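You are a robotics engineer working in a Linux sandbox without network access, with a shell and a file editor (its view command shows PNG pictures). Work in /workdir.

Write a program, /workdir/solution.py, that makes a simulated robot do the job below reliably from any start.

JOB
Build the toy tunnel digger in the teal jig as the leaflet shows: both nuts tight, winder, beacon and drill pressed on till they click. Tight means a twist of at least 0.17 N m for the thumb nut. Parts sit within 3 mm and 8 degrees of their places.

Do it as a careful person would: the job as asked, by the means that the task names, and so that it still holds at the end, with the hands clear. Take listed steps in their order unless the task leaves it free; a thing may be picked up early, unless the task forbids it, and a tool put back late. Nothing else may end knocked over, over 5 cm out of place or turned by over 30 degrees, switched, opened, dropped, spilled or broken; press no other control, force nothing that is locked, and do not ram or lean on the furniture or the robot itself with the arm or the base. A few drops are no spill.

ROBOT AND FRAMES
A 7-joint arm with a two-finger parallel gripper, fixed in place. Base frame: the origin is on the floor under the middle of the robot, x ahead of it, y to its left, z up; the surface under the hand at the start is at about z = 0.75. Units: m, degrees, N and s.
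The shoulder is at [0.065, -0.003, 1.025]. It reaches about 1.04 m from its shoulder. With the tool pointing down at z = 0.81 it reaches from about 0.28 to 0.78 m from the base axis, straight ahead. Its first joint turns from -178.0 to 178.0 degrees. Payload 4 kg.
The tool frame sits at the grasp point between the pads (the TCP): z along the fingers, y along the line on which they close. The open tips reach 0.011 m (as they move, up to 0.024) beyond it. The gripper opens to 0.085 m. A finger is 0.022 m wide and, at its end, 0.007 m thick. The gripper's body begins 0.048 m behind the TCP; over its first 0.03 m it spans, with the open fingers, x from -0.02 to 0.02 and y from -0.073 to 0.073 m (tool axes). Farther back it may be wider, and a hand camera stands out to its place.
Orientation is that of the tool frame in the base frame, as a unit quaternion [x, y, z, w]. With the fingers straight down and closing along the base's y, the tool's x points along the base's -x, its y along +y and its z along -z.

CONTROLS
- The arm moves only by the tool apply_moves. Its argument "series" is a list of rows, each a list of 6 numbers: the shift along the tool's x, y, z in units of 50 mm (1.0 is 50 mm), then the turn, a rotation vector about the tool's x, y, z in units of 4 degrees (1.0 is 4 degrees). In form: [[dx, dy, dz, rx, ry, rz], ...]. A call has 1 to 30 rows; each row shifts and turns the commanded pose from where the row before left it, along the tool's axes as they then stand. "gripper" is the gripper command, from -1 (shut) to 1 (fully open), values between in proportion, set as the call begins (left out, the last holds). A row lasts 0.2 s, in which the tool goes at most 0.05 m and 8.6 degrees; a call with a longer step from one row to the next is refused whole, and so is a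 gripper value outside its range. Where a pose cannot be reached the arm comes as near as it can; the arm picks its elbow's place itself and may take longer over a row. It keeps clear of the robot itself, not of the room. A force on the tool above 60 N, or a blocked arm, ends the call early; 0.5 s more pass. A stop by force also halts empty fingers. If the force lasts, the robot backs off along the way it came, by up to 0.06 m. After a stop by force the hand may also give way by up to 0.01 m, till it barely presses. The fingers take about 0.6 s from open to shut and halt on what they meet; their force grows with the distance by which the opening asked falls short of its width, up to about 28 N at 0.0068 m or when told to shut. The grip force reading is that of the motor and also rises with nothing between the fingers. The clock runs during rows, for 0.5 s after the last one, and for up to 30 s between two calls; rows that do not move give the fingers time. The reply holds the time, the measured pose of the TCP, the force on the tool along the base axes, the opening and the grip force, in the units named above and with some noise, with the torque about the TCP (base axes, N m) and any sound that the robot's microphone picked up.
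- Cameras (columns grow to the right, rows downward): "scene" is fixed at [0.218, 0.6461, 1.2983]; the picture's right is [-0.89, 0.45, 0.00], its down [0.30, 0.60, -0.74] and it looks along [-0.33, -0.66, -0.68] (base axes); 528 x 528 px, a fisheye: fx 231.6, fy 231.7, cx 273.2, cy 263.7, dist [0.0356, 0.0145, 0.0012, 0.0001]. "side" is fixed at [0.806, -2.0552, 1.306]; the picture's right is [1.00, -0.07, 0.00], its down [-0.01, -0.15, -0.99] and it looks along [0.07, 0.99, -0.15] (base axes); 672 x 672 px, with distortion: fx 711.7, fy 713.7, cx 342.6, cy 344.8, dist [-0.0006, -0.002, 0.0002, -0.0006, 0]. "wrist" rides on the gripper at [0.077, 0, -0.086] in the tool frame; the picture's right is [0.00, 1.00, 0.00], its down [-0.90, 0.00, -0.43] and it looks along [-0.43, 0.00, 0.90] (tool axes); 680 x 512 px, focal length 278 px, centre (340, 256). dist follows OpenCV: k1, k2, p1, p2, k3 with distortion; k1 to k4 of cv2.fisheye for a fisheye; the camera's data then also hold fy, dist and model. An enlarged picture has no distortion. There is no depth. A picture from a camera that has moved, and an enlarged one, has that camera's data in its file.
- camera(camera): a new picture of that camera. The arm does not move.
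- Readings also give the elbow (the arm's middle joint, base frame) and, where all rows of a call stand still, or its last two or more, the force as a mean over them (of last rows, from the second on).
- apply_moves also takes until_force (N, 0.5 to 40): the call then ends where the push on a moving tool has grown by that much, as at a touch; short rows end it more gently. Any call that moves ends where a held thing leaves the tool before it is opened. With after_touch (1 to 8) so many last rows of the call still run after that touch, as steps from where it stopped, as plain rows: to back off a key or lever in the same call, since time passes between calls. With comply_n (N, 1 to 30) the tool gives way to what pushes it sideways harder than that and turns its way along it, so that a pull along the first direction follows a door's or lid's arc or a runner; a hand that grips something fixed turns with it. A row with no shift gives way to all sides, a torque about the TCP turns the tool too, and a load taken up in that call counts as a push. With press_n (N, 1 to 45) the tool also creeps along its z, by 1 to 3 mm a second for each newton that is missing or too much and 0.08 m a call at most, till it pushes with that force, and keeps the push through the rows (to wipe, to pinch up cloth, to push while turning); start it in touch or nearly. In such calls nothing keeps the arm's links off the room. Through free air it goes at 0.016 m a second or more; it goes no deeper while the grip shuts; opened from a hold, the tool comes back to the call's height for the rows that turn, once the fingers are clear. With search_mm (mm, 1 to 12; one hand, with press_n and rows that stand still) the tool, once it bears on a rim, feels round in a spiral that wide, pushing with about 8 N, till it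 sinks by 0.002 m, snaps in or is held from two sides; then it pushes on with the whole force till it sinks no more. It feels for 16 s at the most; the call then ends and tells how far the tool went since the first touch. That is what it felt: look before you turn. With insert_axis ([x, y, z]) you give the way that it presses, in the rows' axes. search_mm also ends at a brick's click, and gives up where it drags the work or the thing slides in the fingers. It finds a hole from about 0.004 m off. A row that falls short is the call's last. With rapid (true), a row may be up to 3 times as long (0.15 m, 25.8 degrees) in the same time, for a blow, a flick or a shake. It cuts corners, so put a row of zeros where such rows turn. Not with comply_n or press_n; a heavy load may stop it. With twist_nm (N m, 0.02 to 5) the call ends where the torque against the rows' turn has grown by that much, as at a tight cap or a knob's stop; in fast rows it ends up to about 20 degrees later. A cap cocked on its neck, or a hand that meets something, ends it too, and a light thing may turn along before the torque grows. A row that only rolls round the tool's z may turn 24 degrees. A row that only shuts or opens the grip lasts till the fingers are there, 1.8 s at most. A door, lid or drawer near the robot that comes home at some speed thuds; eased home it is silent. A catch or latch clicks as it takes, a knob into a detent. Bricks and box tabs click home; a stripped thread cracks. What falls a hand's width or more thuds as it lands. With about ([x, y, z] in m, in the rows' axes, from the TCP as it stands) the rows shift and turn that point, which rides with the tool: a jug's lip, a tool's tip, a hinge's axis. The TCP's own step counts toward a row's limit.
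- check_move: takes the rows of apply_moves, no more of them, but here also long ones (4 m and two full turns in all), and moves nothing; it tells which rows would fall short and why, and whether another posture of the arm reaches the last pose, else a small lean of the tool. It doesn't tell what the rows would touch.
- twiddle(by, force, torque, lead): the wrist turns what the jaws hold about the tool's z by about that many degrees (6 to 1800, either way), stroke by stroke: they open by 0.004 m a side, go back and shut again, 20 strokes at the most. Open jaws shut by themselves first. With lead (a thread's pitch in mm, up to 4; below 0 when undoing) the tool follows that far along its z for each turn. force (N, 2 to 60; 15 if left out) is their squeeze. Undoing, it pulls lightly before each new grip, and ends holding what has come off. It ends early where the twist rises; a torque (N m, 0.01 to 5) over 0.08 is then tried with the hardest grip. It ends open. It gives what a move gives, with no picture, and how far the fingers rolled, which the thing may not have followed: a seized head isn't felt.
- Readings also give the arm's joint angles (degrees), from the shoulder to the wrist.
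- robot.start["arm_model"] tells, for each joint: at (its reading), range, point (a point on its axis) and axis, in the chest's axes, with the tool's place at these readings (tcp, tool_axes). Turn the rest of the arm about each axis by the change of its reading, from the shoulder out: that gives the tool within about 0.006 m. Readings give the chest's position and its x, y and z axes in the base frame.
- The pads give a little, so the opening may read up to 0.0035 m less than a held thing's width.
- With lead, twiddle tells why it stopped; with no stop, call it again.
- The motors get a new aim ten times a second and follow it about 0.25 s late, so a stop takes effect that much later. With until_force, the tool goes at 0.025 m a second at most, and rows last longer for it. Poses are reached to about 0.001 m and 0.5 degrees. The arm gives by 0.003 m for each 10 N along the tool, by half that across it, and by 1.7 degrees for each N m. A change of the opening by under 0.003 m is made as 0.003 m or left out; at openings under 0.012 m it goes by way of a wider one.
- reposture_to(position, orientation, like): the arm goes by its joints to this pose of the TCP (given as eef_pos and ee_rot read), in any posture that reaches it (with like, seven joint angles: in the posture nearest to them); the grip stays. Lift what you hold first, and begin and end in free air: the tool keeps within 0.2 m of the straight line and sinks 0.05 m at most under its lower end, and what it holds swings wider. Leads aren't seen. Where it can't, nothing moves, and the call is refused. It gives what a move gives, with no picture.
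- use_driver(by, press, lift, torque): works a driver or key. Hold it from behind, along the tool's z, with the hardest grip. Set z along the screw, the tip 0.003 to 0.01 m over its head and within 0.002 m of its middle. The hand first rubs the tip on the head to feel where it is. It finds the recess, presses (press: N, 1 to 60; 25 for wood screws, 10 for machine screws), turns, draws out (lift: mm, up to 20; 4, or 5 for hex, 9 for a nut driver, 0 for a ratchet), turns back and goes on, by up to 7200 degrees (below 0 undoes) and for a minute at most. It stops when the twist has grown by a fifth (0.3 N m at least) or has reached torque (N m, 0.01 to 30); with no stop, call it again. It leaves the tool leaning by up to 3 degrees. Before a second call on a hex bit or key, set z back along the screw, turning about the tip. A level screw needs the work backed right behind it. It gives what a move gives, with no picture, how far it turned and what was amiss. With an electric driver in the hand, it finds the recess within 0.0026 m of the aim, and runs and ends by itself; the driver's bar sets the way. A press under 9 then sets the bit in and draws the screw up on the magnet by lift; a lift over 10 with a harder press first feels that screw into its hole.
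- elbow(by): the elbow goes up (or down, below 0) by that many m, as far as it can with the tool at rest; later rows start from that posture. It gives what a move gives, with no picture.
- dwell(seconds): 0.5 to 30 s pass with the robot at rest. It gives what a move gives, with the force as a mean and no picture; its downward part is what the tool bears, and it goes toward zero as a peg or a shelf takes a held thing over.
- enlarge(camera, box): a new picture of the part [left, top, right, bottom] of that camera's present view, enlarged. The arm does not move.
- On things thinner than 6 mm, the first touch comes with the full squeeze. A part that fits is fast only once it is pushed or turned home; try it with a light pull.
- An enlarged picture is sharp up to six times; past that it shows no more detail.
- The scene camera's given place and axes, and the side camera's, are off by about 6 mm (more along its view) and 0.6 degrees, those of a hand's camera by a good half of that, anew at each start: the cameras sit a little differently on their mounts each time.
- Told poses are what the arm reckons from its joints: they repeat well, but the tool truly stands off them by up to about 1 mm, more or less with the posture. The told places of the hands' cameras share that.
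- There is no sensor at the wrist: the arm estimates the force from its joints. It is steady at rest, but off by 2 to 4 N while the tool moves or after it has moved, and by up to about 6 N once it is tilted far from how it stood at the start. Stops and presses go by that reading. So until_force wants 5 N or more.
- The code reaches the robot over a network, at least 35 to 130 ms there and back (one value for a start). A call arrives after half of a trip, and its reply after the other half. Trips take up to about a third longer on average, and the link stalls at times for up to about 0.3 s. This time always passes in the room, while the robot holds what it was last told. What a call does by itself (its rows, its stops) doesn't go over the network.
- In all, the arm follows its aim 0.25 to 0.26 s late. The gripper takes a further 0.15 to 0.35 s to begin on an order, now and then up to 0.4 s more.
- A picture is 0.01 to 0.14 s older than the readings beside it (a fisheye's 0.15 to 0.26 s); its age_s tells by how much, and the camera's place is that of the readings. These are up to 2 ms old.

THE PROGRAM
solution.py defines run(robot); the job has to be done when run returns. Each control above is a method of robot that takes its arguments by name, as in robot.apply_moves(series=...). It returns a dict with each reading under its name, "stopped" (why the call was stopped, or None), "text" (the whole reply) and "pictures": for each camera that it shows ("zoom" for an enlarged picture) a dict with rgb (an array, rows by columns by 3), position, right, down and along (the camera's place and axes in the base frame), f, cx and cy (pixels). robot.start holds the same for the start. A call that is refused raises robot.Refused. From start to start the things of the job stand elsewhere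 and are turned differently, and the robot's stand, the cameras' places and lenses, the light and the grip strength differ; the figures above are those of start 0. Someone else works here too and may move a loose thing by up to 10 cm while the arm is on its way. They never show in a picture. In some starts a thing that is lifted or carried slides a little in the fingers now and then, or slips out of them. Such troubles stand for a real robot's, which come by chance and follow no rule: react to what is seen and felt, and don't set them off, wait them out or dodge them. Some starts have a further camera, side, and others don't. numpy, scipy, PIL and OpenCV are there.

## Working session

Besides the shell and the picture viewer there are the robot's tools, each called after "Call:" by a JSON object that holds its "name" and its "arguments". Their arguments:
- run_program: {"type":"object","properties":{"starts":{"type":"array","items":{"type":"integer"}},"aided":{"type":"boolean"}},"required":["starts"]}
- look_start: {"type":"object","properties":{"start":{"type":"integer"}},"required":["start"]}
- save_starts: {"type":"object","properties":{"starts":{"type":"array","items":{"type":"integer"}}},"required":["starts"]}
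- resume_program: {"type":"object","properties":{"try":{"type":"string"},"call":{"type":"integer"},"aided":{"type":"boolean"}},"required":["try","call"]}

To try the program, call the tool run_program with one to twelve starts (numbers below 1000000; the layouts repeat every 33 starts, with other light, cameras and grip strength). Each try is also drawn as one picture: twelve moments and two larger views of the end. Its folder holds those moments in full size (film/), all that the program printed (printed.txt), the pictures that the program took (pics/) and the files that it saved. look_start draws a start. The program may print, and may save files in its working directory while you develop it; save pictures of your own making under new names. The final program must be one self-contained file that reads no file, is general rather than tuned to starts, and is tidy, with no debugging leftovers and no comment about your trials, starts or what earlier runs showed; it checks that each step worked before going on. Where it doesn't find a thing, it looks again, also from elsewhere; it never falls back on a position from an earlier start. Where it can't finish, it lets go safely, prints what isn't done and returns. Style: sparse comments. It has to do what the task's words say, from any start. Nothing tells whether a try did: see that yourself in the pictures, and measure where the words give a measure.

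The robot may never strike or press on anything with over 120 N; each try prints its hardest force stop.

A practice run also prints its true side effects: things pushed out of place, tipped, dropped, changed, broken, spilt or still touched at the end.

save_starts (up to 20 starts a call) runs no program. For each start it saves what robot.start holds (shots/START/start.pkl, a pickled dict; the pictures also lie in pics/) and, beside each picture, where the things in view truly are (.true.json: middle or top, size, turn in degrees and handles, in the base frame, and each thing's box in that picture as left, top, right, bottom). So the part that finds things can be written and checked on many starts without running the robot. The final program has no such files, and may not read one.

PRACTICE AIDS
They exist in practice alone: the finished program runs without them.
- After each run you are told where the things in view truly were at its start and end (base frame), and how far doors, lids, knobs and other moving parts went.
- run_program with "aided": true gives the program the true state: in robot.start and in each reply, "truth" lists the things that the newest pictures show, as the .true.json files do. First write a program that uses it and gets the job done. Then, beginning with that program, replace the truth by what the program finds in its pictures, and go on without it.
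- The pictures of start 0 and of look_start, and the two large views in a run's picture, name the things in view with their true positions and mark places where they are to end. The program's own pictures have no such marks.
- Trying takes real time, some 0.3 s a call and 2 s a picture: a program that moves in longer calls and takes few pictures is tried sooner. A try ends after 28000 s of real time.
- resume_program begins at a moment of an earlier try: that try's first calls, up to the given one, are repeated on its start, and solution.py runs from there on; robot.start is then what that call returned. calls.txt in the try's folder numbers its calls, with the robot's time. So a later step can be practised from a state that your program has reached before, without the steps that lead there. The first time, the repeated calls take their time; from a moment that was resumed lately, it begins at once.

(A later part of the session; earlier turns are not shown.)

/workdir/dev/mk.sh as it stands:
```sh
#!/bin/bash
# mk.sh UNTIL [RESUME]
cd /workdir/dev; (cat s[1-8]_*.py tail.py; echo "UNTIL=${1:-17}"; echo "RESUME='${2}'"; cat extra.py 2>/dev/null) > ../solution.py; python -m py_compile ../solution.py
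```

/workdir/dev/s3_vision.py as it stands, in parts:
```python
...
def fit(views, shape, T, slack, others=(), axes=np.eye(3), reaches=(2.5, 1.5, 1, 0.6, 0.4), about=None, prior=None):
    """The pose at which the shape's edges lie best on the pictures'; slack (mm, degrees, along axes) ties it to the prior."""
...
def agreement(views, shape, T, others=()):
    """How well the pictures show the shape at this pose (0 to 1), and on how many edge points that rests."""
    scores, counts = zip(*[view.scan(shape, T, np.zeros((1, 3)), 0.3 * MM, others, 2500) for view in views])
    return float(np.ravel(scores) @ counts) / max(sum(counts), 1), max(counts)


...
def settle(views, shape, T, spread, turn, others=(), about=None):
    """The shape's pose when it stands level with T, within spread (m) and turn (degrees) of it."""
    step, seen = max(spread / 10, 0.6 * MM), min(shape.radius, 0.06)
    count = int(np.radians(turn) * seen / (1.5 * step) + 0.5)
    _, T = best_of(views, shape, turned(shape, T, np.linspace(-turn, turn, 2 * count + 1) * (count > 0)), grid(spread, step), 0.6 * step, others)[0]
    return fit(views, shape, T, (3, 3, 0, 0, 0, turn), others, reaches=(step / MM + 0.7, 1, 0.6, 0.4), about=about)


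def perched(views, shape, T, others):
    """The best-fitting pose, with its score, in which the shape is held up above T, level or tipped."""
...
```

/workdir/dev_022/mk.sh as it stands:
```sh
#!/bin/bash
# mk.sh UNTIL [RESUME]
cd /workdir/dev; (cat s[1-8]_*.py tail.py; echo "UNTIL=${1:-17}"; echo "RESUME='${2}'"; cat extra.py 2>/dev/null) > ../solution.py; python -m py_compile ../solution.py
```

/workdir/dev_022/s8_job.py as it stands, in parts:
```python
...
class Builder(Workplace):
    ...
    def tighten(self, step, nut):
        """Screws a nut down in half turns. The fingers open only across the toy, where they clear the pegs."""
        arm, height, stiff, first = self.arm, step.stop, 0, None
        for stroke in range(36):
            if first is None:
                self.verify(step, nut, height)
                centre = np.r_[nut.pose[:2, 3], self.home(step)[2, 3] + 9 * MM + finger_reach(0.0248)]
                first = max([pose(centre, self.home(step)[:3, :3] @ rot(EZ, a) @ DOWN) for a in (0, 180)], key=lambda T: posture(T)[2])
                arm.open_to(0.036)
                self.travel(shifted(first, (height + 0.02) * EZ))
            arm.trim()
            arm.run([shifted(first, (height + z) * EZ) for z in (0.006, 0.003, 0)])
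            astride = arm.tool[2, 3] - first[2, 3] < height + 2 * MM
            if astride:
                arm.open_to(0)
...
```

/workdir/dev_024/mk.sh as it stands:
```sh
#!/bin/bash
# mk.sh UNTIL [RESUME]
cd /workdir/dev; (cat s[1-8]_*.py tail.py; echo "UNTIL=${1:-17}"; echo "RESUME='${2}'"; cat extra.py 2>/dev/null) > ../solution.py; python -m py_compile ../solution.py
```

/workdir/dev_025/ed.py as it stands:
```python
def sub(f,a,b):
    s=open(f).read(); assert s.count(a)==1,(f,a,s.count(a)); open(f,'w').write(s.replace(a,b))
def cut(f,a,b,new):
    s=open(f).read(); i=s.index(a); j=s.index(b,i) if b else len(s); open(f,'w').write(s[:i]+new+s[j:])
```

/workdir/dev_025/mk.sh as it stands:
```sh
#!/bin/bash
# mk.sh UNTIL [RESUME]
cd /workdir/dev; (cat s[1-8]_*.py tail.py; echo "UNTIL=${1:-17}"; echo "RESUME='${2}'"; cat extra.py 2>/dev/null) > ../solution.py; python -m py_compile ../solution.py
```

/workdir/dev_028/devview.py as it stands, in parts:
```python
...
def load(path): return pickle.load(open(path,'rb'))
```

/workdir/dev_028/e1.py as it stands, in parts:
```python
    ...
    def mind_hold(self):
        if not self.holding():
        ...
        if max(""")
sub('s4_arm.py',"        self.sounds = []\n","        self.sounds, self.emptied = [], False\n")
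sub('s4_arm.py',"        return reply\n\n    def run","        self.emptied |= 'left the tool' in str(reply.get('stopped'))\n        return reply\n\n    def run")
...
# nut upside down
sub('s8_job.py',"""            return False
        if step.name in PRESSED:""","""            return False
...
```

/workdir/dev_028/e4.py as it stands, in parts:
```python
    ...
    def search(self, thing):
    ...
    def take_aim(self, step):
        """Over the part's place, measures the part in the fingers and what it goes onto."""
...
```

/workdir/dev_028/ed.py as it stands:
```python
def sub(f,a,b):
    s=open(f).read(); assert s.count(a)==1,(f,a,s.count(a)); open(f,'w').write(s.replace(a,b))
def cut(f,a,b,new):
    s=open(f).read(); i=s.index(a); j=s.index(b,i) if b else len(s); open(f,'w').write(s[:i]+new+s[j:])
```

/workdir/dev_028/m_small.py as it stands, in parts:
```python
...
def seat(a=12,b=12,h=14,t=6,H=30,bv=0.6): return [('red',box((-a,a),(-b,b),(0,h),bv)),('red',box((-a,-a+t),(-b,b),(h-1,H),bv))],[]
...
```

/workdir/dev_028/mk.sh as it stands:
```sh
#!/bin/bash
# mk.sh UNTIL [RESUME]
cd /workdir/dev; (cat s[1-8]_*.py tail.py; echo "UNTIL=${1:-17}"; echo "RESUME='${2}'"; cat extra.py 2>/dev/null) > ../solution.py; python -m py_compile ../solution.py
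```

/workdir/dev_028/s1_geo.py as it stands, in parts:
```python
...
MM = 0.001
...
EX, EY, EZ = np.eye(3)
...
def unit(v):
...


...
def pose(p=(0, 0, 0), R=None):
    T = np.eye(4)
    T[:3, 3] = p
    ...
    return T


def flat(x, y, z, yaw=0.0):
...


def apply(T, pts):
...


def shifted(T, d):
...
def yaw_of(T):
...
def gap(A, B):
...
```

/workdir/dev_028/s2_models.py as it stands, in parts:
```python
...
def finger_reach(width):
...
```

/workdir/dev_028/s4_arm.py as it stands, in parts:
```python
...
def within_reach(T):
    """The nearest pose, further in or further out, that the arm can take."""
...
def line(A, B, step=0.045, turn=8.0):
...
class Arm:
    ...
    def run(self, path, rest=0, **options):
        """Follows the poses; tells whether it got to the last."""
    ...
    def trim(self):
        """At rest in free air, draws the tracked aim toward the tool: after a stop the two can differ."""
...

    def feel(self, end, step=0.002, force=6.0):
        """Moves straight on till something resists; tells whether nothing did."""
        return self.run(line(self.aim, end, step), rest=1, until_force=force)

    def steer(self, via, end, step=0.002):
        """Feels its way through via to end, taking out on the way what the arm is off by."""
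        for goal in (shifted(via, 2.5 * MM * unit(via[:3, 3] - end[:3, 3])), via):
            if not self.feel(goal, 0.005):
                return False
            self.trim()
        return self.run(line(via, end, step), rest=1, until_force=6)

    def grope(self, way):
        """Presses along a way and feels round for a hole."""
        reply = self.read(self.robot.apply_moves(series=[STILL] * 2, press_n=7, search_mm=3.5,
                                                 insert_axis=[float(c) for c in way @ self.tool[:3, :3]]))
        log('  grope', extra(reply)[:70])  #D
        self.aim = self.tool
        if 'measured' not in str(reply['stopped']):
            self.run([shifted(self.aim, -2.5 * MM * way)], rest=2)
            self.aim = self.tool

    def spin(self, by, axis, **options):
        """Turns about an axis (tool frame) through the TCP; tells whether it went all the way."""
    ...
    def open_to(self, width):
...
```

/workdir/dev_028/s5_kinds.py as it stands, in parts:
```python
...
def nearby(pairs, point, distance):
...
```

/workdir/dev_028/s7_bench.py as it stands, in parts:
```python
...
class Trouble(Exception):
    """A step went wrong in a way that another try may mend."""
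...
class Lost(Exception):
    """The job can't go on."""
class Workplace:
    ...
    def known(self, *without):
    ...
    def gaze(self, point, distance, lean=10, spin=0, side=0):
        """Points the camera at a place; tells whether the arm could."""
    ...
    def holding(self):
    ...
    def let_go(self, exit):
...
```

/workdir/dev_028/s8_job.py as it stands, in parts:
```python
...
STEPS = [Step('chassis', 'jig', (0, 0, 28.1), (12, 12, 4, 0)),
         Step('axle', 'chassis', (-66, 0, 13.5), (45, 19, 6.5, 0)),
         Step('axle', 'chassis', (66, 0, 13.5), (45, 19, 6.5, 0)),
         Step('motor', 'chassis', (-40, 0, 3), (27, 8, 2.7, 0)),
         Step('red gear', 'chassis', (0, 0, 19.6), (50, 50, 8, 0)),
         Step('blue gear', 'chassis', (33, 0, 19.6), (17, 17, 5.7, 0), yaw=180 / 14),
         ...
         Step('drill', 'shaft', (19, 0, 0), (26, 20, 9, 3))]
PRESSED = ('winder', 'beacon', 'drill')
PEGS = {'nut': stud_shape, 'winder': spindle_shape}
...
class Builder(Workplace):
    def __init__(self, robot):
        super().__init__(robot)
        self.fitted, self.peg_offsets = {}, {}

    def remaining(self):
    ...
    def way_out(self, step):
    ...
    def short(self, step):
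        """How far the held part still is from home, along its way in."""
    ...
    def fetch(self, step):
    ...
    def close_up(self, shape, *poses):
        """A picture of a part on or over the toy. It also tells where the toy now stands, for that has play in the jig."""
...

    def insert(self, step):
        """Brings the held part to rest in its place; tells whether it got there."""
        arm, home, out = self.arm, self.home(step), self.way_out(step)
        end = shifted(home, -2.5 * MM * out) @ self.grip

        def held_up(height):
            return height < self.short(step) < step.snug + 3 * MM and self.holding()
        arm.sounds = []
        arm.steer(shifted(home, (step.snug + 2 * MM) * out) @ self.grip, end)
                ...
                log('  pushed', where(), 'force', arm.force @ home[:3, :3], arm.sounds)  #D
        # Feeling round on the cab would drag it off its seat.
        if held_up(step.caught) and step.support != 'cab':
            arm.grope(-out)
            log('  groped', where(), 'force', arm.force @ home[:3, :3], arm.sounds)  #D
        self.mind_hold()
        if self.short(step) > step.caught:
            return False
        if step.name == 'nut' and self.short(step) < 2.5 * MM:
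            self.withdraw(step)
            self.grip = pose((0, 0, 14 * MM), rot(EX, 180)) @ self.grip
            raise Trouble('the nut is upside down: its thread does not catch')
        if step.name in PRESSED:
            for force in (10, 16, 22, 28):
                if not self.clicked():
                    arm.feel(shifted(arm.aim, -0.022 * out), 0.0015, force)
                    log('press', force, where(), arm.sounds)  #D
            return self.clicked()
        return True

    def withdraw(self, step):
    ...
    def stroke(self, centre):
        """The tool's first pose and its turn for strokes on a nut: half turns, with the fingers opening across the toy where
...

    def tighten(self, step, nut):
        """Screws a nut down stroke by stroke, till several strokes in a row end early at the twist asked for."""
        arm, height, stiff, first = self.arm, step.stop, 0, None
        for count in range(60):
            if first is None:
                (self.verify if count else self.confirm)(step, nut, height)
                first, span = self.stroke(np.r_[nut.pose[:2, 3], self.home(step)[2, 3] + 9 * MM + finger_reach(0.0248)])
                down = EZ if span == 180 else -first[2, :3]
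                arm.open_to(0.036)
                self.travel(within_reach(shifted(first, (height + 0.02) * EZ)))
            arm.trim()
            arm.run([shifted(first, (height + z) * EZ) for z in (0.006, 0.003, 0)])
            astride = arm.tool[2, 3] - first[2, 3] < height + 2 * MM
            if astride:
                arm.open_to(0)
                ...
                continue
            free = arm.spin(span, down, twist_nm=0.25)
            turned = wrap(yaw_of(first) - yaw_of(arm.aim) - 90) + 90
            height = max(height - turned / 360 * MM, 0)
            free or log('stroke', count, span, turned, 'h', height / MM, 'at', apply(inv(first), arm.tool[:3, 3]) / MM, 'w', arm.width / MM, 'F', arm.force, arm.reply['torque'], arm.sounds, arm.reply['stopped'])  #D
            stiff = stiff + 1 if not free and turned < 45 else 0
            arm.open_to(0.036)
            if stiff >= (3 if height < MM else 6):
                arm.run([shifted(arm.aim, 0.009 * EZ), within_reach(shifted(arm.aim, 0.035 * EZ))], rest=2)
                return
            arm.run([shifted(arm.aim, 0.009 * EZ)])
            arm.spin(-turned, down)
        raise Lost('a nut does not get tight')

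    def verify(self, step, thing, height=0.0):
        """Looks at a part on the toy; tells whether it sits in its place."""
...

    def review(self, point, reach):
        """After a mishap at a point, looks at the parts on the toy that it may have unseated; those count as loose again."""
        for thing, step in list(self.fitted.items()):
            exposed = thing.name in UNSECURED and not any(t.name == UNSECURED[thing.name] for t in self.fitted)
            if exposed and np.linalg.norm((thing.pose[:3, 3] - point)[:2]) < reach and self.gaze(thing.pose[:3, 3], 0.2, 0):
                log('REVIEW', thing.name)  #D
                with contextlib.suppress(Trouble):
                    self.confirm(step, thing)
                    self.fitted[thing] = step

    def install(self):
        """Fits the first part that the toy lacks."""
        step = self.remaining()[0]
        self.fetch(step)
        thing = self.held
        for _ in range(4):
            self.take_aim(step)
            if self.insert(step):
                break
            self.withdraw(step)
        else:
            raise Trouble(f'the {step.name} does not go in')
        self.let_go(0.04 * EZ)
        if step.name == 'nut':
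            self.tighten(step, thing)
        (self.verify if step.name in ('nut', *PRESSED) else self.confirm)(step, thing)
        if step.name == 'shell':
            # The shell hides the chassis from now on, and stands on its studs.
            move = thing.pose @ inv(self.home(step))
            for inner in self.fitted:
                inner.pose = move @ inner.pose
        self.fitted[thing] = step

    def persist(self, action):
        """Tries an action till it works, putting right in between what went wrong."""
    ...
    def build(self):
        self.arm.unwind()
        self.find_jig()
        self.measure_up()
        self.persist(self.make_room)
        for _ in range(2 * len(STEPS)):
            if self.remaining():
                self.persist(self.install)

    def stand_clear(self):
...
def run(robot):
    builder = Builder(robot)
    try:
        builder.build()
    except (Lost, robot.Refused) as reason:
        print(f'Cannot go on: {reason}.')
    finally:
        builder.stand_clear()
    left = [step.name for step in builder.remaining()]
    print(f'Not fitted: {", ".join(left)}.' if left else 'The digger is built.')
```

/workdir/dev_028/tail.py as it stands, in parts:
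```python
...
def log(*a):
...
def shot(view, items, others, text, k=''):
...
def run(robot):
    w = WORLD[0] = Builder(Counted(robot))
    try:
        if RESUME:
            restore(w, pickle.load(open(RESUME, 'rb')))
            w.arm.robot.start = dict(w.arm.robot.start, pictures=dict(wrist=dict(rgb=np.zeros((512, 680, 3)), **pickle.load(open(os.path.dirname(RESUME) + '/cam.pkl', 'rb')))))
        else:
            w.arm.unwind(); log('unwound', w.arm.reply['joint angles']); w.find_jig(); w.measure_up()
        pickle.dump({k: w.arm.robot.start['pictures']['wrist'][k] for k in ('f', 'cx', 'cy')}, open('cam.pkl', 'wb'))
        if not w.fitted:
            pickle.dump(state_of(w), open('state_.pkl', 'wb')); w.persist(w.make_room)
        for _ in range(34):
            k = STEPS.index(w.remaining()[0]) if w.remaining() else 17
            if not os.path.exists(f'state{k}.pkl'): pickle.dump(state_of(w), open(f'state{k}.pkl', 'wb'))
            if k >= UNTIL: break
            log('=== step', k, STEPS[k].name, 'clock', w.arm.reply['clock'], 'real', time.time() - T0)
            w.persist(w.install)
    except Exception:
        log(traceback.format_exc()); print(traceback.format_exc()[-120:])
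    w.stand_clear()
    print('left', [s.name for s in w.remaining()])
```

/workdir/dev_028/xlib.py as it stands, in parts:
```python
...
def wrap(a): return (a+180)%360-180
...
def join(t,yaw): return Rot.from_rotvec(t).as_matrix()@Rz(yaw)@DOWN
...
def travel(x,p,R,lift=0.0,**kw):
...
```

View /tmp/a.png

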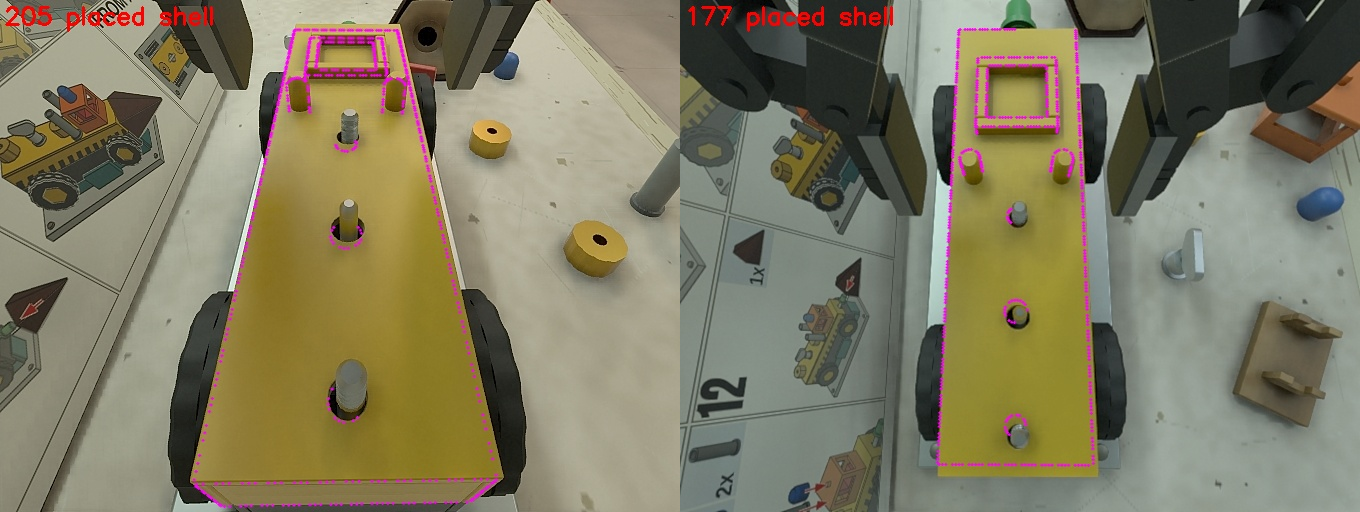

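```bash
cd /workdir/dev; cat > e14.py <<'E'
from ed import sub, cut
f='s4_arm.py'
cut(f,"    def feel(self, end","    def grope(",'''    def feel(self, end, step=0.002, force=6.0):
        """Moves straight on till something resists; tells whether nothing did."""
        return self.run(line(self.aim, end, step), rest=1, until_force=force)

    def sway(self, end, across, force):
        """Feels its way on slowly, swaying to both sides, so that a part slips off a narrow ledge."""
        path = [shifted(T, across * np.sin(k * np.pi / 4)) for k, T in enumerate(line(self.aim, end, 0.25 * MM))]
        return self.run(path, rest=1, until_force=force)

    def steer(self, via, end, step=0.002):
        """Feels its way through via to end, taking out on the way what the arm is off by."""
        for goal in (shifted(via, 2.5 * MM * unit(via[:3, 3] - end[:3, 3])), via):
            if not self.feel(goal, 0.005):
                return False
            self.trim()
        return self.run(line(via, end, step), rest=1, until_force=6)

''')
f='s8_job.py'
cut(f,"    def insert(self, step):","        if step.name == 'nut' and self.short",'''    def lower(self, step):
        """Brings the held part to rest in its place; tells whether it got there."""
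        arm, home, out = self.arm, self.home(step), self.way_out(step)
        via, ledge, end = [shifted(home, height * out) @ self.grip for height in (step.snug + 2 * MM, 9 * MM, -2.5 * MM)]

        def held_up(height):
            return height < self.short(step) < step.snug + 3 * MM and self.holding()
        where = lambda: apply(inv(home), (arm.tool @ inv(self.grip))[:3, 3]) / MM  #D
        if step.name != 'shaft':
            arm.steer(via, end)
        elif arm.steer(via, ledge):
            # If its collar came down on a bearing, the shaft would swing in the fingers unfelt.
            arm.sway(end, 1.6 * MM * home[:3, 0], 7)
        log('insert', where(), 'force', arm.force @ home[:3, :3], arm.sounds)  #D
        for force in (7, 9):
            if held_up(step.stop + 2.2 * MM):
                arm.feel(end, 0.0015, force)
                log('  pushed', where(), 'force', arm.force @ home[:3, :3], arm.sounds)  #D
        # Feeling round on the cab would drag it off its seat.
        if held_up(step.caught) and step.support != 'cab':
            arm.grope(-out)
            log('  groped', where(), 'force', arm.force @ home[:3, :3], arm.sounds)  #D
        if step.name == 'shell':
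            for across in (EY, EX, EX + EY, EX - EY):
                if held_up(1.5 * MM):
                    arm.sway(shifted(arm.aim, -6 * MM * out), 1.5 * MM * home[:3, :3] @ unit(across), 9)
                    log('  swayed', where(), 'force', arm.force @ home[:3, :3], arm.sounds)  #D
        self.mind_hold()
        return self.short(step) < (2 * MM if step.name == 'shell' else step.caught)

    def insert(self, step):
        """Puts the held part in, and presses it till it clicks where it has to; tells whether that worked."""
        arm, out = self.arm, self.way_out(step)
        where = lambda: self.short(step) / MM  #D
        arm.sounds = []
        if not self.lower(step):
            return False
''')
cut(f,"    def tighten(self","        for count in range(60)",'''    def tighten(self, step, nut, height):
        """Screws a nut down stroke by stroke, till several strokes in a row end early at the twist asked for.
        Tells by how much it should have gone further."""
        arm, stiff, first = self.arm, 0, None
''')
sub(f,"""                (self.verify if count else self.confirm)(step, nut, height)
""","""                self.verify(step, nut, height)
""")
sub(f,"""                arm.run([shifted(arm.aim, 0.009 * EZ), within_reach(shifted(arm.aim, 0.035 * EZ))], rest=2)
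                return
""","""                arm.run([shifted(arm.aim, 0.009 * EZ), within_reach(shifted(arm.aim, 0.035 * EZ))], rest=2)
                return height
""")
open('/tmp/x','w')
E
python e14.py; grep -n "verify\|confirm" s*.py
```

```text
s8_job.py:240:                self.verify(step, nut, height)
s8_job.py:269:    def verify(self, step, thing, height=0.0):
s8_job.py:284:    def confirm(self, step, thing, height=0.0):
s8_job.py:288:            if (not side or self.gaze(home[:3, 3], 0.2, 5, 0, side)) and self.verify(step, thing, height):
s8_job.py:304:                    self.confirm(step, thing)
s8_job.py:322:        (self.verify if step.name in ('nut', *PRESSED) else self.confirm)(step, thing)
```

```bash
cd /workdir/dev; cat > e15.py <<'E'
from ed import sub, cut
f='s8_job.py'
sub(f,"self.fitted, self.peg_offsets = {}, {}","self.fitted, self.peg_offsets, self.nut_heights = {}, {}, {}")
cut(f,"    def tighten(self","    def review(",'''    def tighten(self, nut):
        """Screws a nut down stroke by stroke, till several strokes in a row end early at the twist asked for."""
        arm, step, height, stiff, first = self.arm, self.fitted[nut], self.nut_heights[nut], 0, None
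        for count in range(60):
            if first is None:
                first, span = self.stroke(np.r_[nut.pose[:2, 3], self.home(step)[2, 3] + 9 * MM + finger_reach(0.0248)])
                down = EZ if span == 180 else -first[2, :3]
                arm.open_to(0.036)
                self.travel(within_reach(shifted(first, (height + 0.02) * EZ)))
            arm.trim()
            arm.run([shifted(first, (height + z) * EZ) for z in (0.006, 0.003, 0)])
            astride = arm.tool[2, 3] - first[2, 3] < height + 2 * MM
            if astride:
                arm.open_to(0)
            if not astride or arm.width < 0.02:
                log('MISSED NUT', count, arm.width)  #D
                arm.open_to(0.036)
                arm.run([within_reach(shifted(arm.aim, 0.035 * EZ))], rest=2)
                self.locate(step, nut, height)
                first = None
                continue
            free = arm.spin(span, down, twist_nm=0.25)
            turned = wrap(yaw_of(first) - yaw_of(arm.aim) - 90) + 90
            self.nut_heights[nut] = height = max(height - turned / 360 * PITCH, 0)
            free or log('stroke', count, span, turned, 'h', height / MM, 'at', apply(inv(first), arm.tool[:3, 3]) / MM, 'w', arm.width / MM, 'F', arm.force, arm.reply['torque'], arm.sounds, arm.reply['stopped'])  #D
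            stiff = stiff + 1 if not free and turned < 45 else 0
            arm.open_to(0.036)
            if stiff >= (3 if height < MM else 6):
                arm.run([shifted(arm.aim, 0.009 * EZ), within_reach(shifted(arm.aim, 0.035 * EZ))], rest=2)
                self.locate(step, nut, height)
                return
            arm.run([shifted(arm.aim, 0.009 * EZ)])
            arm.spin(-turned, down)
        raise Lost('a nut does not get tight')

    def fasten(self):
        """Tightens the new nut, then an earlier one that stopped high, for the shell may have come down under it since."""
        for nut in reversed(self.nut_heights):
            if self.nut_heights[nut] > MM:
                self.tighten(nut)

    def locate(self, step, thing, height=0.0):
        """Measures a part as standing in its place on the toy. Gives the picture, and how well that bears it out."""
        shape = thing.shape
        thing.pose = shifted(self.home(step), height * EZ)
        view, _ = self.close_up(shape, thing.pose)
        home, turn = shifted(self.home(step), height * EZ), min(thing.kind.period / 2, 8)
        others = nearby(self.known(thing), home[:3, 3], 0.2)
        fits = [fit([view], shape, home, (1.5, 1.5, 0.1, 0, 0, turn / 4), others), settle([view], shape, home, 3 * MM, turn, others)]
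        (near, count), (far, _) = [agreement([view], shape, T, others) for T in fits]
        thing.pose = fits[far > 1.12 * near]
        log('placed', thing.name, near, far, count, apply(inv(home), thing.pose[:3, 3]) / MM, yaw_of(inv(home) @ thing.pose))  #D
        shot(view, [(thing.shape, thing.pose)], others, 'placed ' + thing.name)  #D
        return view, max(near, far) * (gap(home, thing.pose)[0] < 3.5 * MM)

    def confirm(self, step, thing, height=0.0):
        """Makes sure that a part has gone all the way into its place, looking from other sides where one picture leaves doubt."""
        home, corners, seated, raised = shifted(self.home(step), height * EZ), thing.shape.corners, 0, []
        for side in (0, 20, -20):
            if len(raised) < 2 and (not side or self.gaze(home[:3, 3], 0.2, 5, 0, side)):
                view, score = self.locate(step, thing, height)
                rival, T = perched([view], thing.shape, thing.pose, nearby(self.known(thing), home[:3, 3], 0.2))
                log('  rival', rival / max(score, 0.01), (apply(T, corners) - apply(thing.pose, corners))[:, 2].max() / MM)  #D
                if rival > max(1.4 * score, 0.4) and (apply(T, corners) - apply(thing.pose, corners))[:, 2].max() > 2.5 * MM:
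                    raised.append(T)
                elif score > 0.25:
                    seated += 1
                if seated > len(raised):
                    return
                log('NOT SEATED', side, seated, len(raised))  #D
        self.fitted.pop(thing, None)
        if len(raised) > seated:
            thing.pose = raised[-1]
            raise Trouble(f'the {thing.name} has not gone all the way in')
        self.search(thing)
        if min(np.abs(apply(home @ S, corners) - apply(thing.pose, corners)).max() for S in thing.kind.alike) > 4.5 * MM:
            raise Trouble(f'the {thing.name} is not in its place')
        thing.pose = shifted(home, (apply(thing.pose, thing.shape.middle) - apply(home, thing.shape.middle)) * [1, 1, 0])

''')
cut(f,"        if step.name == 'nut':\n            self.tighten","        if step.name == 'shell':\n            # The shell hides",'''        if step.name in PRESSED:
            self.locate(step, thing)
        else:
            self.confirm(step, thing, step.stop)
        if step.name == 'nut':
            self.nut_heights[thing] = step.stop
''')
sub(f,"""                inner.pose = move @ inner.pose
        self.fitted[thing] = step
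""","""                inner.pose = move @ inner.pose
        self.fitted[thing] = step
        return step
""")
sub(f,'"""Fits the first part that the toy lacks."""','"""Fits the first part that the toy lacks; returns its step."""')
sub(f,"""            if self.remaining():
                self.persist(self.install)
""","""            if self.remaining() and self.persist(self.install).name == 'nut':
                self.persist(self.fasten)
""")
sub(f,"PRESSED = (","PITCH = 1 * MM\nPRESSED = (")
sub(f,"""    print(f'Not fitted: {", ".join(left)}.' if left else 'The digger is built.')""",
"""    high = any(height > 2 * MM for height in builder.nut_heights.values())
    print(f'Not fitted: {", ".join(left)}.' if left else 'All parts are fitted.', 'A nut is not fully down.' * high)""")
f='tail.py'
sub(f,"            w.persist(w.install)\n","            if w.persist(w.install).name == 'nut': w.persist(w.fasten)\n")
sub(f,"        if not w.fitted:\n","        globals().get('hook', lambda w: 0)(w)\n        if not w.fitted:\n")
E
python e15.py; grep -n "verify\|PITCH\b" s*.py; cat > extra.py <<'E'
def hook(w):
    shaft = next(t for t in w.things if t.name == 'shaft')
    try:
        w.confirm(STEPS[6], shaft); w.fitted[shaft] = STEPS[6]
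    except Trouble as t:
        log('TROUBLE', t)
E
python - <<'E'
import pickle
for r,n in (('028_start47',170),('028_start43',157)):
    s=pickle.load(open(f'/workdir/runs/{r}/v{n:04d}.pkl','rb'))['state']; print(s['calls'],s['held'],s['steps'])
    pickle.dump(s,open(f'/workdir/runs/{r}/perched.pkl','wb'))
E
./mk.sh 8 /workdir/runs/028_start47/perched.pkl
```

```text
s8_job.py:31:PITCH = 1 * MM
s8_job.py:258:            self.nut_heights[nut] = height = max(height - turned / 360 * PITCH, 0)
170 None [0, 1, 2, 3, 4, 5]
157 None [0, 1, 2, 3, 4, 5]
```

Call:
{"name": "resume_program", "arguments": {"try": "028_start47", "call": 170}}

```text
start 47: the program ran to its end; ended at 427 s after 65 calls; force stops 0; side effects: none; picture: runs/030_start47/film.png
truly, at the start (base frame, m): black chassis middle [0.435, 0.588, 0.784], turned -109.0 degrees; wheel axle middle [0.29, 0.458, 0.777], turned -54.0 degrees; wheel axle middle [0.427, 0.386, 0.777], turned -44.0 degrees; white motor middle [0.24, 0.386, 0.782], turned 149.0 degrees; red gear middle [0.348, 0.191, 0.761], turned 39.0 degrees; blue gear middle [0.471, 0.173, 0.761], turned -19.0 degrees; green shaft middle [0.405, 0.247, 0.772], turned 31.0 degrees; yellow shell middle [0.898, 0.115, 0.77], turned 126.0 degrees; exhaust pipe middle [0.564, -0.012, 0.773], turned 8.0 degrees; exhaust pipe middle [0.545, 0.075, 0.773], turned 77.0 degrees; red seat middle [0.711, -0.046, 0.765], turned 155.0 degrees; orange cab middle [0.705, -0.129, 0.774], turned -130.0 degrees; thumb nut middle [0.518, 0.112, 0.757], turned -146.0 degrees; thumb nut middle [0.707, 0.198, 0.757], turned 107.0 degrees; blue beacon middle [0.763, -0.021, 0.76], turned -176.0 degrees; silver winder middle [0.752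, 0.121, 0.766], turned -85.0 degrees
truly, at the end (base frame, m): black chassis middle [0.541, 0.273, 0.812], turned -43.0 degrees; wheel axle middle [0.588, 0.227, 0.792], turned 137.0 degrees; wheel axle middle [0.493, 0.317, 0.792], turned 137.0 degrees; white motor middle [0.512, 0.301, 0.814], turned -43.0 degrees; red gear middle [0.54, 0.273, 0.809], turned -25.0 degrees; blue gear middle [0.565, 0.251, 0.809], turned -60.0 degrees; green shaft middle [0.603, 0.214, 0.816], turned 45.0 degrees; yellow shell middle [0.541, 0.273, 0.828], turned -43.0 degrees; exhaust pipe middle [0.564, -0.012, 0.773], turned 8.0 degrees; exhaust pipe middle [0.545, 0.075, 0.773], turned 77.0 degrees; red seat middle [0.711, -0.046, 0.765], turned 155.0 degrees; orange cab middle [0.705, -0.129, 0.774], turned -130.0 degrees; thumb nut middle [0.518, 0.112, 0.757], turned -146.0 degrees; thumb nut middle [0.707, 0.198, 0.757], turned 107.0 degrees; blue beacon middle [0.763, -0.021, 0.76], turned -176.0 degrees; silver winder middle [0.752, 0.121, 0.766], turned -85.0 degrees
left ['nut', 'nut', 'winder', 'seat', 'cab', 'beacon', 'pipe', 'pipe', 'drill']
```

```bash
cd /workdir/runs; cut -c1-200 030_start47/log.txt; cd ../dev; ./mk.sh 8 /workdir/runs/028_start43/perched.pkl
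```

```text
171 toy chassis 0.55 0.55 264 (-0.193 0.052 0.00) -0.0178
171 placed shaft 0.323 0.343 282 (0.605 -0.041 0.017) 0.416
171   rival 1.91 12.65
171 NOT SEATED 0 0 1
173 toy chassis 0.676 0.676 695 (0.493 0.236 0.00) 0.00453
173 placed shaft 0.26 0.278 299 (0.085 0.456 0.016) 0.0936
173   rival 2.28 12.31
173 NOT SEATED 20 0 2
173 TROUBLE the shaft has not gone all the way in
173 === step 6 shaft clock 310.10 real 246.66
173 plan shaft 2.41 0.00 0.258 0.154 True tilt 7.24 roll -55.04
176 inspect shaft (0.67 0.07 0.07 0.08) 327 moved (-0.36 -0.01 -0.00) 0.00815
183 toy chassis 0.594 0.434 23 (-0.469 -0.027 0.00) -0.151
183 hold 0.713 (0.063 -0.121 -0.008) -0.1 | 0.629 (0.042 -0.132 -0.052) -0.00 | 0.546 (0.518 0.173 -0.603) 0.1 | w 14.00 
185 toy chassis 0.717 0.695 221 (-0.565 -0.187 -0.00) -0.153
185 hold 0.729 (-0.2 -0.025 -0.003) 0.1 | 0.642 (-0.006 -0.014 -0.266) 0.2 | 0.564 (-0.072 -0.106 -0.19) 0.2 | w 14.00 
185 support chassis 0.724 219 (-0.00 0.001 -0.00) 0.00179 tilt 0.256 posture (0.6 58.90 -60.40 0.1 0.3)
191 insert (-0.342 -0.129 -0.4) force (1.60 -0.9 4.80) ()
195 toy chassis 0.547 0.449 262 (0.477 0.668 0.00) 0.896
195 placed shaft 0.637 0.637 287 (-0.607 -0.207 0.004) -1.42
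195   rival 1.01 2.96
195 === step 7 shell clock 350.30 real 291.85
195 plan shell 9.69 3.60 1.18 0.68 False tilt 24.00 roll 38.90
198 inspect shell (0.82 0.04 0.45 0.04) 768 moved (-0.764 -0.878 0.00) 0.0394
208 hold 0.781 (-0.287 -0.07 -0.193) 0.9 | 0.71 (0.458 0.135 -0.749) 0.1 | 0.628 (0.751 0.131 -0.833) -0.3 | w 8.00 
213 plan shell 2.23 0.00 0.0487 0.182 True tilt 0.00 roll 19.48
216 inspect shell (0.79 0.03 0.46 0.03) 764 moved (0.494 0.187 0.00) 0.333
224 toy chassis 0.00 0.00 0 (0.00 0.00 0.00) -7.75e-15
224 hold 0.789 (0.818 -0.199 -0.079) 0.3 | 0.609 (0.155 -0.178 -0.314) 0.2 | 0.618 (0.885 -0.193 -0.62) -0.00 | w 56.00 
226 toy chassis 0.624 0.623 446 (-0.039 0.048 0.00) 0.0309
226 hold 0.776 (-0.382 0.178 -0.065) -0.2 | 0.679 (-0.248 0.182 -0.489) -0.4 | 0.606 (-0.332 0.179 -0.424) -0.4 | w 56.00 
226 support chassis 0.623 447 (-0.001 0.00 0.00) -0.000666 tilt 0.324 posture (0.5 57.90 -71.60 0.00 0.2)
230 insert (-0.275 0.118 -0.159) force (-0.3 -1.00 3.20) ()
234 toy chassis 0.599 0.0335 60 (0.214 0.2 0.00) 0.0293
234 placed shell 0.82 0.813 735 (-0.111 0.137 0.217) -0.122
234   rival 1.00 0.308
```

Call:
{"name": "resume_program", "arguments": {"try": "028_start43", "call": 157}}

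```text
start 43: the program ran to its end; ended at 374 s after 46 calls; force stops 0; side effects: none; picture: runs/031_start43/film.png
truly, at the start (base frame, m): black chassis middle [0.501, 0.575, 0.784], turned 9.0 degrees; wheel axle middle [0.36, 0.485, 0.777], turned -62.0 degrees; wheel axle middle [0.392, 0.379, 0.777], turned -37.0 degrees; white motor middle [0.236, 0.388, 0.782], turned -57.0 degrees; red gear middle [0.334, 0.319, 0.761], turned 125.0 degrees; blue gear middle [0.432, 0.274, 0.761], turned -2.0 degrees; green shaft middle [0.504, 0.207, 0.772], turned 54.0 degrees; yellow shell middle [0.817, 0.12, 0.77], turned -48.0 degrees; exhaust pipe middle [0.595, 0.199, 0.773], turned -138.0 degrees; exhaust pipe middle [0.667, -0.051, 0.773], turned -135.0 degrees; red seat middle [0.504, 0.109, 0.765], turned -26.0 degrees; orange cab middle [0.908, 0.161, 0.774], turned -95.0 degrees; thumb nut middle [0.551, 0.135, 0.757], turned -85.0 degrees; thumb nut middle [0.688, 0.153, 0.757], turned -2.0 degrees; blue beacon middle [0.769, -0.106, 0.76], turned 106.0 degrees; silver winder middle [0.62, 0.103, 0.766], turned -82.0 degrees
truly, at the end (base frame, m): black chassis middle [0.611, 0.273, 0.812], turned -45.0 degrees; wheel axle middle [0.658, 0.227, 0.792], turned 134.0 degrees; wheel axle middle [0.565, 0.32, 0.792], turned -45.0 degrees; white motor middle [0.583, 0.301, 0.814], turned 135.0 degrees; red gear middle [0.611, 0.273, 0.809], turned 51.0 degrees; blue gear middle [0.634, 0.249, 0.809], turned -62.0 degrees; green shaft middle [0.67, 0.212, 0.816], turned 43.0 degrees; yellow shell middle [0.611, 0.274, 0.828], turned -45.0 degrees; exhaust pipe middle [0.595, 0.199, 0.773], turned -138.0 degrees; exhaust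 pipe middle [0.667, -0.051, 0.773], turned -135.0 degrees; red seat middle [0.504, 0.109, 0.765], turned -26.0 degrees; orange cab middle [0.908, 0.161, 0.774], turned -95.0 degrees; thumb nut middle [0.551, 0.135, 0.757], turned -85.0 degrees; thumb nut middle [0.688, 0.153, 0.757], turned -2.0 degrees; blue beacon middle [0.769, -0.106, 0.76], turned 106.0 degrees; silver winder middle [0.62, 0.103, 0.766], turned -82.0 degrees
left ['nut', 'nut', 'winder', 'seat', 'cab', 'beacon', 'pipe', 'pipe', 'drill']
```

```bash
cd /workdir/runs; cut -c1-200 031_start43/log.txt | grep -E "insert|pushed|swayed|groped|rival|placed|TROUBLE"; cd ../dev; mv extra.py extra_perch.py; ./mk.sh 8 /workdir/runs/028_start34/state7.pkl
```

```text
158 placed shaft 0.285 0.308 287 (0.277 -0.053 0.006) -0.302
158   rival 2.01 11.82
160 placed shaft 0.24 0.272 300 (-2.00 0.4 0.00) -0.132
160   rival 2.28 14.90
160 TROUBLE the shaft has not gone all the way in
176 insert (-0.1 -0.1 -1.90) force (1.50 -1.60 2.50) ()
180 placed shaft 0.61 0.613 288 (-0.334 -0.479 0.05) 0.16
180   rival 1.00 3.47
198 insert (0.041 0.669 -0.385) force (-1.80 -0.4 3.80) ()
202 placed shell 0.772 0.763 641 (-0.09 0.653 0.132) -0.178
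202   rival 1.02 1.35
```

Call:
{"name": "resume_program", "arguments": {"try": "028_start34", "call": 184}}

```text
start 34: the program ran to its end; ended at 380 s after 22 calls; force stops 0; side effects: none; picture: runs/032_start34/film.png
truly, at the start (base frame, m): black chassis middle [0.228, 0.791, 0.784], turned 133.0 degrees; wheel axle middle [0.136, 0.737, 0.777], turned -45.0 degrees; wheel axle middle [0.19, 0.648, 0.777], turned -34.0 degrees; white motor middle [0.065, 0.646, 0.782], turned 136.0 degrees; red gear middle [0.366, 0.347, 0.761], turned -116.0 degrees; blue gear middle [0.109, 0.595, 0.761], turned 4.0 degrees; green shaft middle [0.202, 0.488, 0.772], turned 21.0 degrees; yellow shell middle [0.728, 0.348, 0.77], turned -36.0 degrees; exhaust pipe middle [0.305, 0.403, 0.773], turned -154.0 degrees; exhaust pipe middle [0.647, 0.264, 0.773], turned 58.0 degrees; red seat middle [0.463, 0.421, 0.765], turned 117.0 degrees; orange cab middle [0.63, 0.175, 0.774], turned 136.0 degrees; thumb nut middle [0.316, 0.461, 0.757], turned 68.0 degrees; thumb nut middle [0.398, 0.423, 0.757], turned -171.0 degrees; blue beacon middle [0.438, 0.328, 0.76], turned -2.0 degrees; silver winder middle [0.564, 0.445, 0.766], turned 58.0 degrees
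truly, at the end (base frame, m): black chassis middle [0.401, 0.555, 0.812], turned -45.0 degrees; wheel axle middle [0.447, 0.509, 0.792], turned -46.0 degrees; wheel axle middle [0.354, 0.602, 0.792], turned -45.0 degrees; white motor middle [0.372, 0.584, 0.814], turned 135.0 degrees; red gear middle [0.401, 0.555, 0.809], turned -48.0 degrees; blue gear middle [0.424, 0.532, 0.809], turned 16.0 degrees; green shaft middle [0.462, 0.493, 0.816], turned 45.0 degrees; yellow shell middle [0.401, 0.555, 0.828], turned -45.0 degrees; exhaust pipe middle [0.305, 0.403, 0.773], turned -154.0 degrees; exhaust pipe middle [0.647, 0.264, 0.773], turned 58.0 degrees; red seat middle [0.463, 0.421, 0.765], turned 117.0 degrees; orange cab middle [0.63, 0.175, 0.774], turned 136.0 degrees; thumb nut middle [0.316, 0.461, 0.757], turned 68.0 degrees; thumb nut middle [0.398, 0.423, 0.757], turned -171.0 degrees; blue beacon middle [0.438, 0.328, 0.76], turned -2.0 degrees; silver winder middle [0.564, 0.445, 0.766], turned 58.0 degrees
left ['nut', 'nut', 'winder', 'seat', 'cab', 'beacon', 'pipe', 'pipe', 'drill']
```

```bash
cd /workdir/runs; cut -c1-200 032_start34/log.txt
```

```text
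184 === step 7 shell clock 333.10 real 278.26
184 plan shell 5.13 0.6 1.26 1.27 True tilt 24.00 roll 99.43
187 inspect shell (0.52 0.00 0.28 0.02) 851 moved (1.10 -1.70 0.00) 0.0896
195 toy chassis 0.348 0.348 178 (0.059 0.144 0.00) 0.0895
195 hold 0.384 (0.155 0.222 -0.132) -0.4 | 0.348 (-0.4 0.1 -1.10) 0.4 | 0.257 (0.1 0.1 -1.40) 0.3 | w 56.00 
195 support chassis 0.368 176 (0.00 0.006 0.00) 0.00361 tilt 24.11 posture (0.7 95.40 66.00 22.00 0.3)
198 insert (0.00 -0.1 15.40) force (-0.3 -2.10 0.9) ()
199   pushed (-0.1 0.5 15.40) force (-0.6 -1.10 1.50) ()
200   pushed (-0.1 0.5 15.40) force (-1.00 -1.60 2.00) ()
201   grope stopped in row 2: it sank and bears again, or is held from two sides; 
201   groped (3.60 0.8 -0.7) force (-0.8 0.2 2.40) ()
205 toy chassis 0.728 0.21 60 (0.763 -0.166 0.00) -0.0789
205 placed shell 0.669 0.568 800 (0.411 0.899 0.287) 0.104
205   rival 0.91 0.595
```

```bash
cd /workdir/dev; cat > extra.py <<'E'
def hook(w):
    step = STEPS[7]; w.fetch(step)
    for off in [(0,-0.7),(0.8,0),(-0.8,0),(0,0.9),(0.7,0.7),(-0.7,-0.7),(0.7,-0.7),(-0.7,0.7),(0,0),(1.3,0),(-1.3,0),(0,1.5)]:
        w.peg_offsets.pop(step, None); w.take_aim(step)
        w.peg_offsets[step] = flat(off[0] * MM, off[1] * MM, 0)
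        log('TRY', off); log('   ->', w.insert(step))
        w.withdraw(step)
    w.peg_offsets.pop(step, None)
    w.take_aim(step); w.insert(step); w.let_go(0.04 * EZ)
    raise Lost('end')
E
./mk.sh 8 /workdir/runs/028_start34/state7.pkl
```

```text
(no output)
```

Call:
{"name": "resume_program", "arguments": {"try": "028_start34", "call": 184}}

```text
start 34: the program ran to its end; ended at 651 s after 127 calls; force stops 0; side effects: none; picture: runs/033_start34/film.png
truly, at the start (base frame, m): black chassis middle [0.228, 0.791, 0.784], turned 133.0 degrees; wheel axle middle [0.136, 0.737, 0.777], turned -45.0 degrees; wheel axle middle [0.19, 0.648, 0.777], turned -34.0 degrees; white motor middle [0.065, 0.646, 0.782], turned 136.0 degrees; red gear middle [0.366, 0.347, 0.761], turned -116.0 degrees; blue gear middle [0.109, 0.595, 0.761], turned 4.0 degrees; green shaft middle [0.202, 0.488, 0.772], turned 21.0 degrees; yellow shell middle [0.728, 0.348, 0.77], turned -36.0 degrees; exhaust pipe middle [0.305, 0.403, 0.773], turned -154.0 degrees; exhaust pipe middle [0.647, 0.264, 0.773], turned 58.0 degrees; red seat middle [0.463, 0.421, 0.765], turned 117.0 degrees; orange cab middle [0.63, 0.175, 0.774], turned 136.0 degrees; thumb nut middle [0.316, 0.461, 0.757], turned 68.0 degrees; thumb nut middle [0.398, 0.423, 0.757], turned -171.0 degrees; blue beacon middle [0.438, 0.328, 0.76], turned -2.0 degrees; silver winder middle [0.564, 0.445, 0.766], turned 58.0 degrees
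truly, at the end (base frame, m): black chassis middle [0.4, 0.556, 0.812], turned -45.0 degrees; wheel axle middle [0.447, 0.509, 0.792], turned -45.0 degrees; wheel axle middle [0.353, 0.603, 0.792], turned -45.0 degrees; white motor middle [0.371, 0.585, 0.814], turned 135.0 degrees; red gear middle [0.4, 0.556, 0.809], turned -47.0 degrees; blue gear middle [0.423, 0.533, 0.809], turned 16.0 degrees; green shaft middle [0.461, 0.495, 0.816], turned 45.0 degrees; yellow shell middle [0.4, 0.556, 0.828], turned -45.0 degrees; exhaust pipe middle [0.305, 0.403, 0.773], turned -154.0 degrees; exhaust pipe middle [0.647, 0.264, 0.773], turned 58.0 degrees; red seat middle [0.463, 0.421, 0.765], turned 117.0 degrees; orange cab middle [0.63, 0.175, 0.774], turned 136.0 degrees; thumb nut middle [0.316, 0.461, 0.757], turned 68.0 degrees; thumb nut middle [0.398, 0.423, 0.757], turned -171.0 degrees; blue beacon middle [0.438, 0.328, 0.76], turned -2.0 degrees; silver winder middle [0.564, 0.445, 0.766], turned 58.0 degrees
~~~~~~~~~~~~~~~~~~~~~~~~~~~~~~~~^^^
  File "solution.py", line 2082, in hook
    raise Lost('end')
<run_path>.Lost: end

left ['shell', 'nut', 'nut', 'winder', 'seat', 'cab', 'beacon', 'pipe', 'pipe', 'drill']
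```

```bash
cd /workdir/runs; cut -c1-150 033_start34/log.txt | grep -vE " hold | support | toy "
```

```text
184 plan shell 5.13 0.6 1.26 1.27 True tilt 24.00 roll 99.43
187 inspect shell (0.53 0.00 0.29 0.02) 851 moved (1.00 -1.60 0.00) 0.0921
195 TRY (0 -0.7)
198 insert (-0.4 0.3 15.10) force (-1.50 -2.50 -0.00) ()
199   pushed (-0.6 1.20 15.20) force (-1.30 -0.6 0.8) ()
200   pushed (-0.4 0.00 15.20) force (-1.60 -0.8 2.30) ()
201   grope stopped in row 2: it sank and bears again, or is held from two sides; 
201   groped (2.30 0.6 0.8) force (-1.80 -2.00 1.30) ()
201    -> True
204 TRY (0.8 0)
207 insert (-0.5 0.9 2.20) force (1.20 -2.80 5.50) ()
208   pushed (-0.5 1.10 2.20) force (1.10 -2.50 5.30) ()
209   pushed (-0.5 1.10 2.20) force (1.10 -2.30 5.30) ()
210   swayed (-0.5 1.50 2.20) force (-0.4 -3.50 13.40) ()
211   swayed (-0.6 1.90 2.20) force (1.20 -6.90 20.30) ()
212   swayed (-0.1 1.40 -2.10) force (0.7 -1.60 1.20) ()
212    -> True
215 TRY (-0.8 0)
218 insert (-0.4 0.7 14.30) force (0.067 -0.92 0.4) ()
219   pushed (-0.2 0.4 14.20) force (1.40 -0.7 -0.1) ()
220   pushed (0.2 0.4 14.20) force (0.4 1.30 -0.4) ()
221   grope stopped in row 2: it sank and bears again, or is held from two sides; 
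221   groped (4.90 0.2 0.9) force (0.3 -0.6 1.80) ()
221    -> True
224 TRY (0 0.9)
227 insert (-0.5 0.3 15.10) force (-1.90 -2.10 0.9) ()
228   pushed (-0.5 0.4 15.10) force (0.9 -1.50 -0.4) ()
229   pushed (-0.5 0.4 15.10) force (0.1 -2.50 1.50) ()
230   grope stopped in row 2: it sank and bears again, or is held from two sides; 
230   groped (0.3 -3.70 7.60) force (-0.5 -1.10 3.10) ()
231   swayed (0.3 -3.20 5.10) force (-0.5 -1.30 6.60) ()
232   swayed (0.3 -3.00 0.6) force (0.7 0.8 7.50) ()
232    -> True
235 TRY (0.7 0.7)
238 insert (0.3 -0.2 15.00) force (-1.60 -0.6 1.10) ()
239   pushed (-0.2 -0.1 15.00) force (0.4 -1.30 -0.3) ()
240   pushed (-0.3 0.00 15.00) force (1.50 -2.30 0.4) ()
241   grope stopped in row 2: it sank and bears again, or is held from two sides; 
241   groped (-0.00 -1.80 -0.8) force (-0.081 -0.493 0.2) ()
241    -> True
244 TRY (-0.7 -0.7)
247 insert (-0.6 0.4 15.10) force (-0.2 -1.30 0.6) ()
248   pushed (-0.6 -0.4 15.20) force (-0.585 -0.98 0.2) ()
249   pushed (-0.6 -0.00 15.20) force (0.5 -1.20 0.2) ()
250   grope stopped in row 2: it sank and bears again, or is held from two sides; 
250   groped (1.10 -0.5 2.30) force (0.5 1.50 1.60) ()
251   swayed (0.94 0.061 -0.394) force (0.6 -1.40 3.50) ()
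251    -> True
254 TRY (0.7 -0.7)
257 insert (-0.1 0.1 2.40) force (0.1 0.9 1.10) ()
258   pushed (0.747 0.693 -0.168) force (-1.40 -3.30 3.00) ()
258    -> True
261 TRY (-0.7 0.7)
264 insert (0.6 -0.1 3.30) force (1.70 -1.80 1.60) ()
265   pushed (0.7 0.1 3.30) force (0.2 -2.10 1.30) ()
266   pushed (0.7 0.3 3.30) force (-1.10 -2.90 0.6) ()
267   swayed (0.7 0.6 3.30) force (0.4 -0.4 1.40) ()
268   swayed (0.751 0.805 0.389) force (1.60 -2.80 5.20) ()
268    -> True
271 TRY (0 0)
274 insert (0.421 0.33 0.306) force (0.6 -1.10 4.40) ()
274    -> True
277 TRY (1.30 0)
280 insert (-0.399 -0.07 0.526) force (2.00 -1.00 2.80) ()
280    -> True
283 TRY (-1.30 0)
286 insert (0.6 -0.4 3.50) force (0.003 0.141 -0.1) ()
287   pushed (0.7 0.8 3.40) force (0.643 0.342 0.1) ()
288   pushed (0.7 0.8 3.40) force (0.8 -1.40 2.20) ()
289   swayed (0.7 1.20 3.40) force (1.30 -0.6 1.90) ()
290   swayed (1.00 1.30 3.50) force (1.00 -1.00 1.40) ()
291   swayed (1.00 1.40 3.50) force (0.8 -0.2 1.30) ()
292   swayed (1.00 1.30 0.4) force (0.8 -5.50 5.80) ()
292    -> True
295 TRY (0 1.50)
298 insert (0.1 0.1 16.00) force (-0.9 -1.90 -0.1) ()
299   pushed (-0.4 -0.4 3.40) force (1.70 -1.90 2.30) ()
300   pushed (-0.3 -0.7 3.30) force (-1.60 -1.80 4.30) ()
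301   swayed (-0.575 -0.226 0.624) force (0.5 -4.50 3.90) ()
301    -> True
307 insert (0.372 0.508 0.366) force (0.4 -0.1 2.50) ()
310 Traceback (most recent call last):
  File "solution.py", line 2058, in run
    globals().get('hook', lambda w: 0)(w)
    ~~~~~~~~~~~~~~~~~~~~~~~~~~~~~~~~~~^^^
  File "solution.py", line 2082, in hook
    raise Lost('end')
<run_path>.Lost: end
```

```bash
cd /workdir/dev; cat > e16.py <<'E'
from ed import sub, cut
f='s8_job.py'
sub(f,"""                    arm.sway(shifted(arm.aim, -6 * MM * out), 1.5 * MM * home[:3, :3] @ unit(across), 9)
""","""                    arm.run([shifted(arm.tool, MM * out)], rest=1)
                    arm.sway(shifted(arm.aim, -7 * MM * out), 2 * MM * home[:3, :3] @ unit(across), 10)
""")
sub(f,"for across in (EY, EX, EX + EY, EX - EY):","for across in (EX, EY, EX + EY, EX - EY):")
sub(f,"PITCH = 1 * MM","THREAD_LEAD = 1 * MM")
sub(f,"/ 360 * PITCH","/ 360 * THREAD_LEAD")
E
python e16.py; sed -i 's/for off in \[.*\]:/for off in [(0.8,0),(0.7,-0.7),(-0.7,0.7),(-1.3,0),(0,1.5),(0.8,0.3),(0.5,-0.3),(-0.5,0.7),(0.8,0),(-1,0.3),(0,0),(0.4,0.4)]:/' extra.py; ./mk.sh 8 /workdir/runs/028_start34/state7.pkl
```

```text
(no output)
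```

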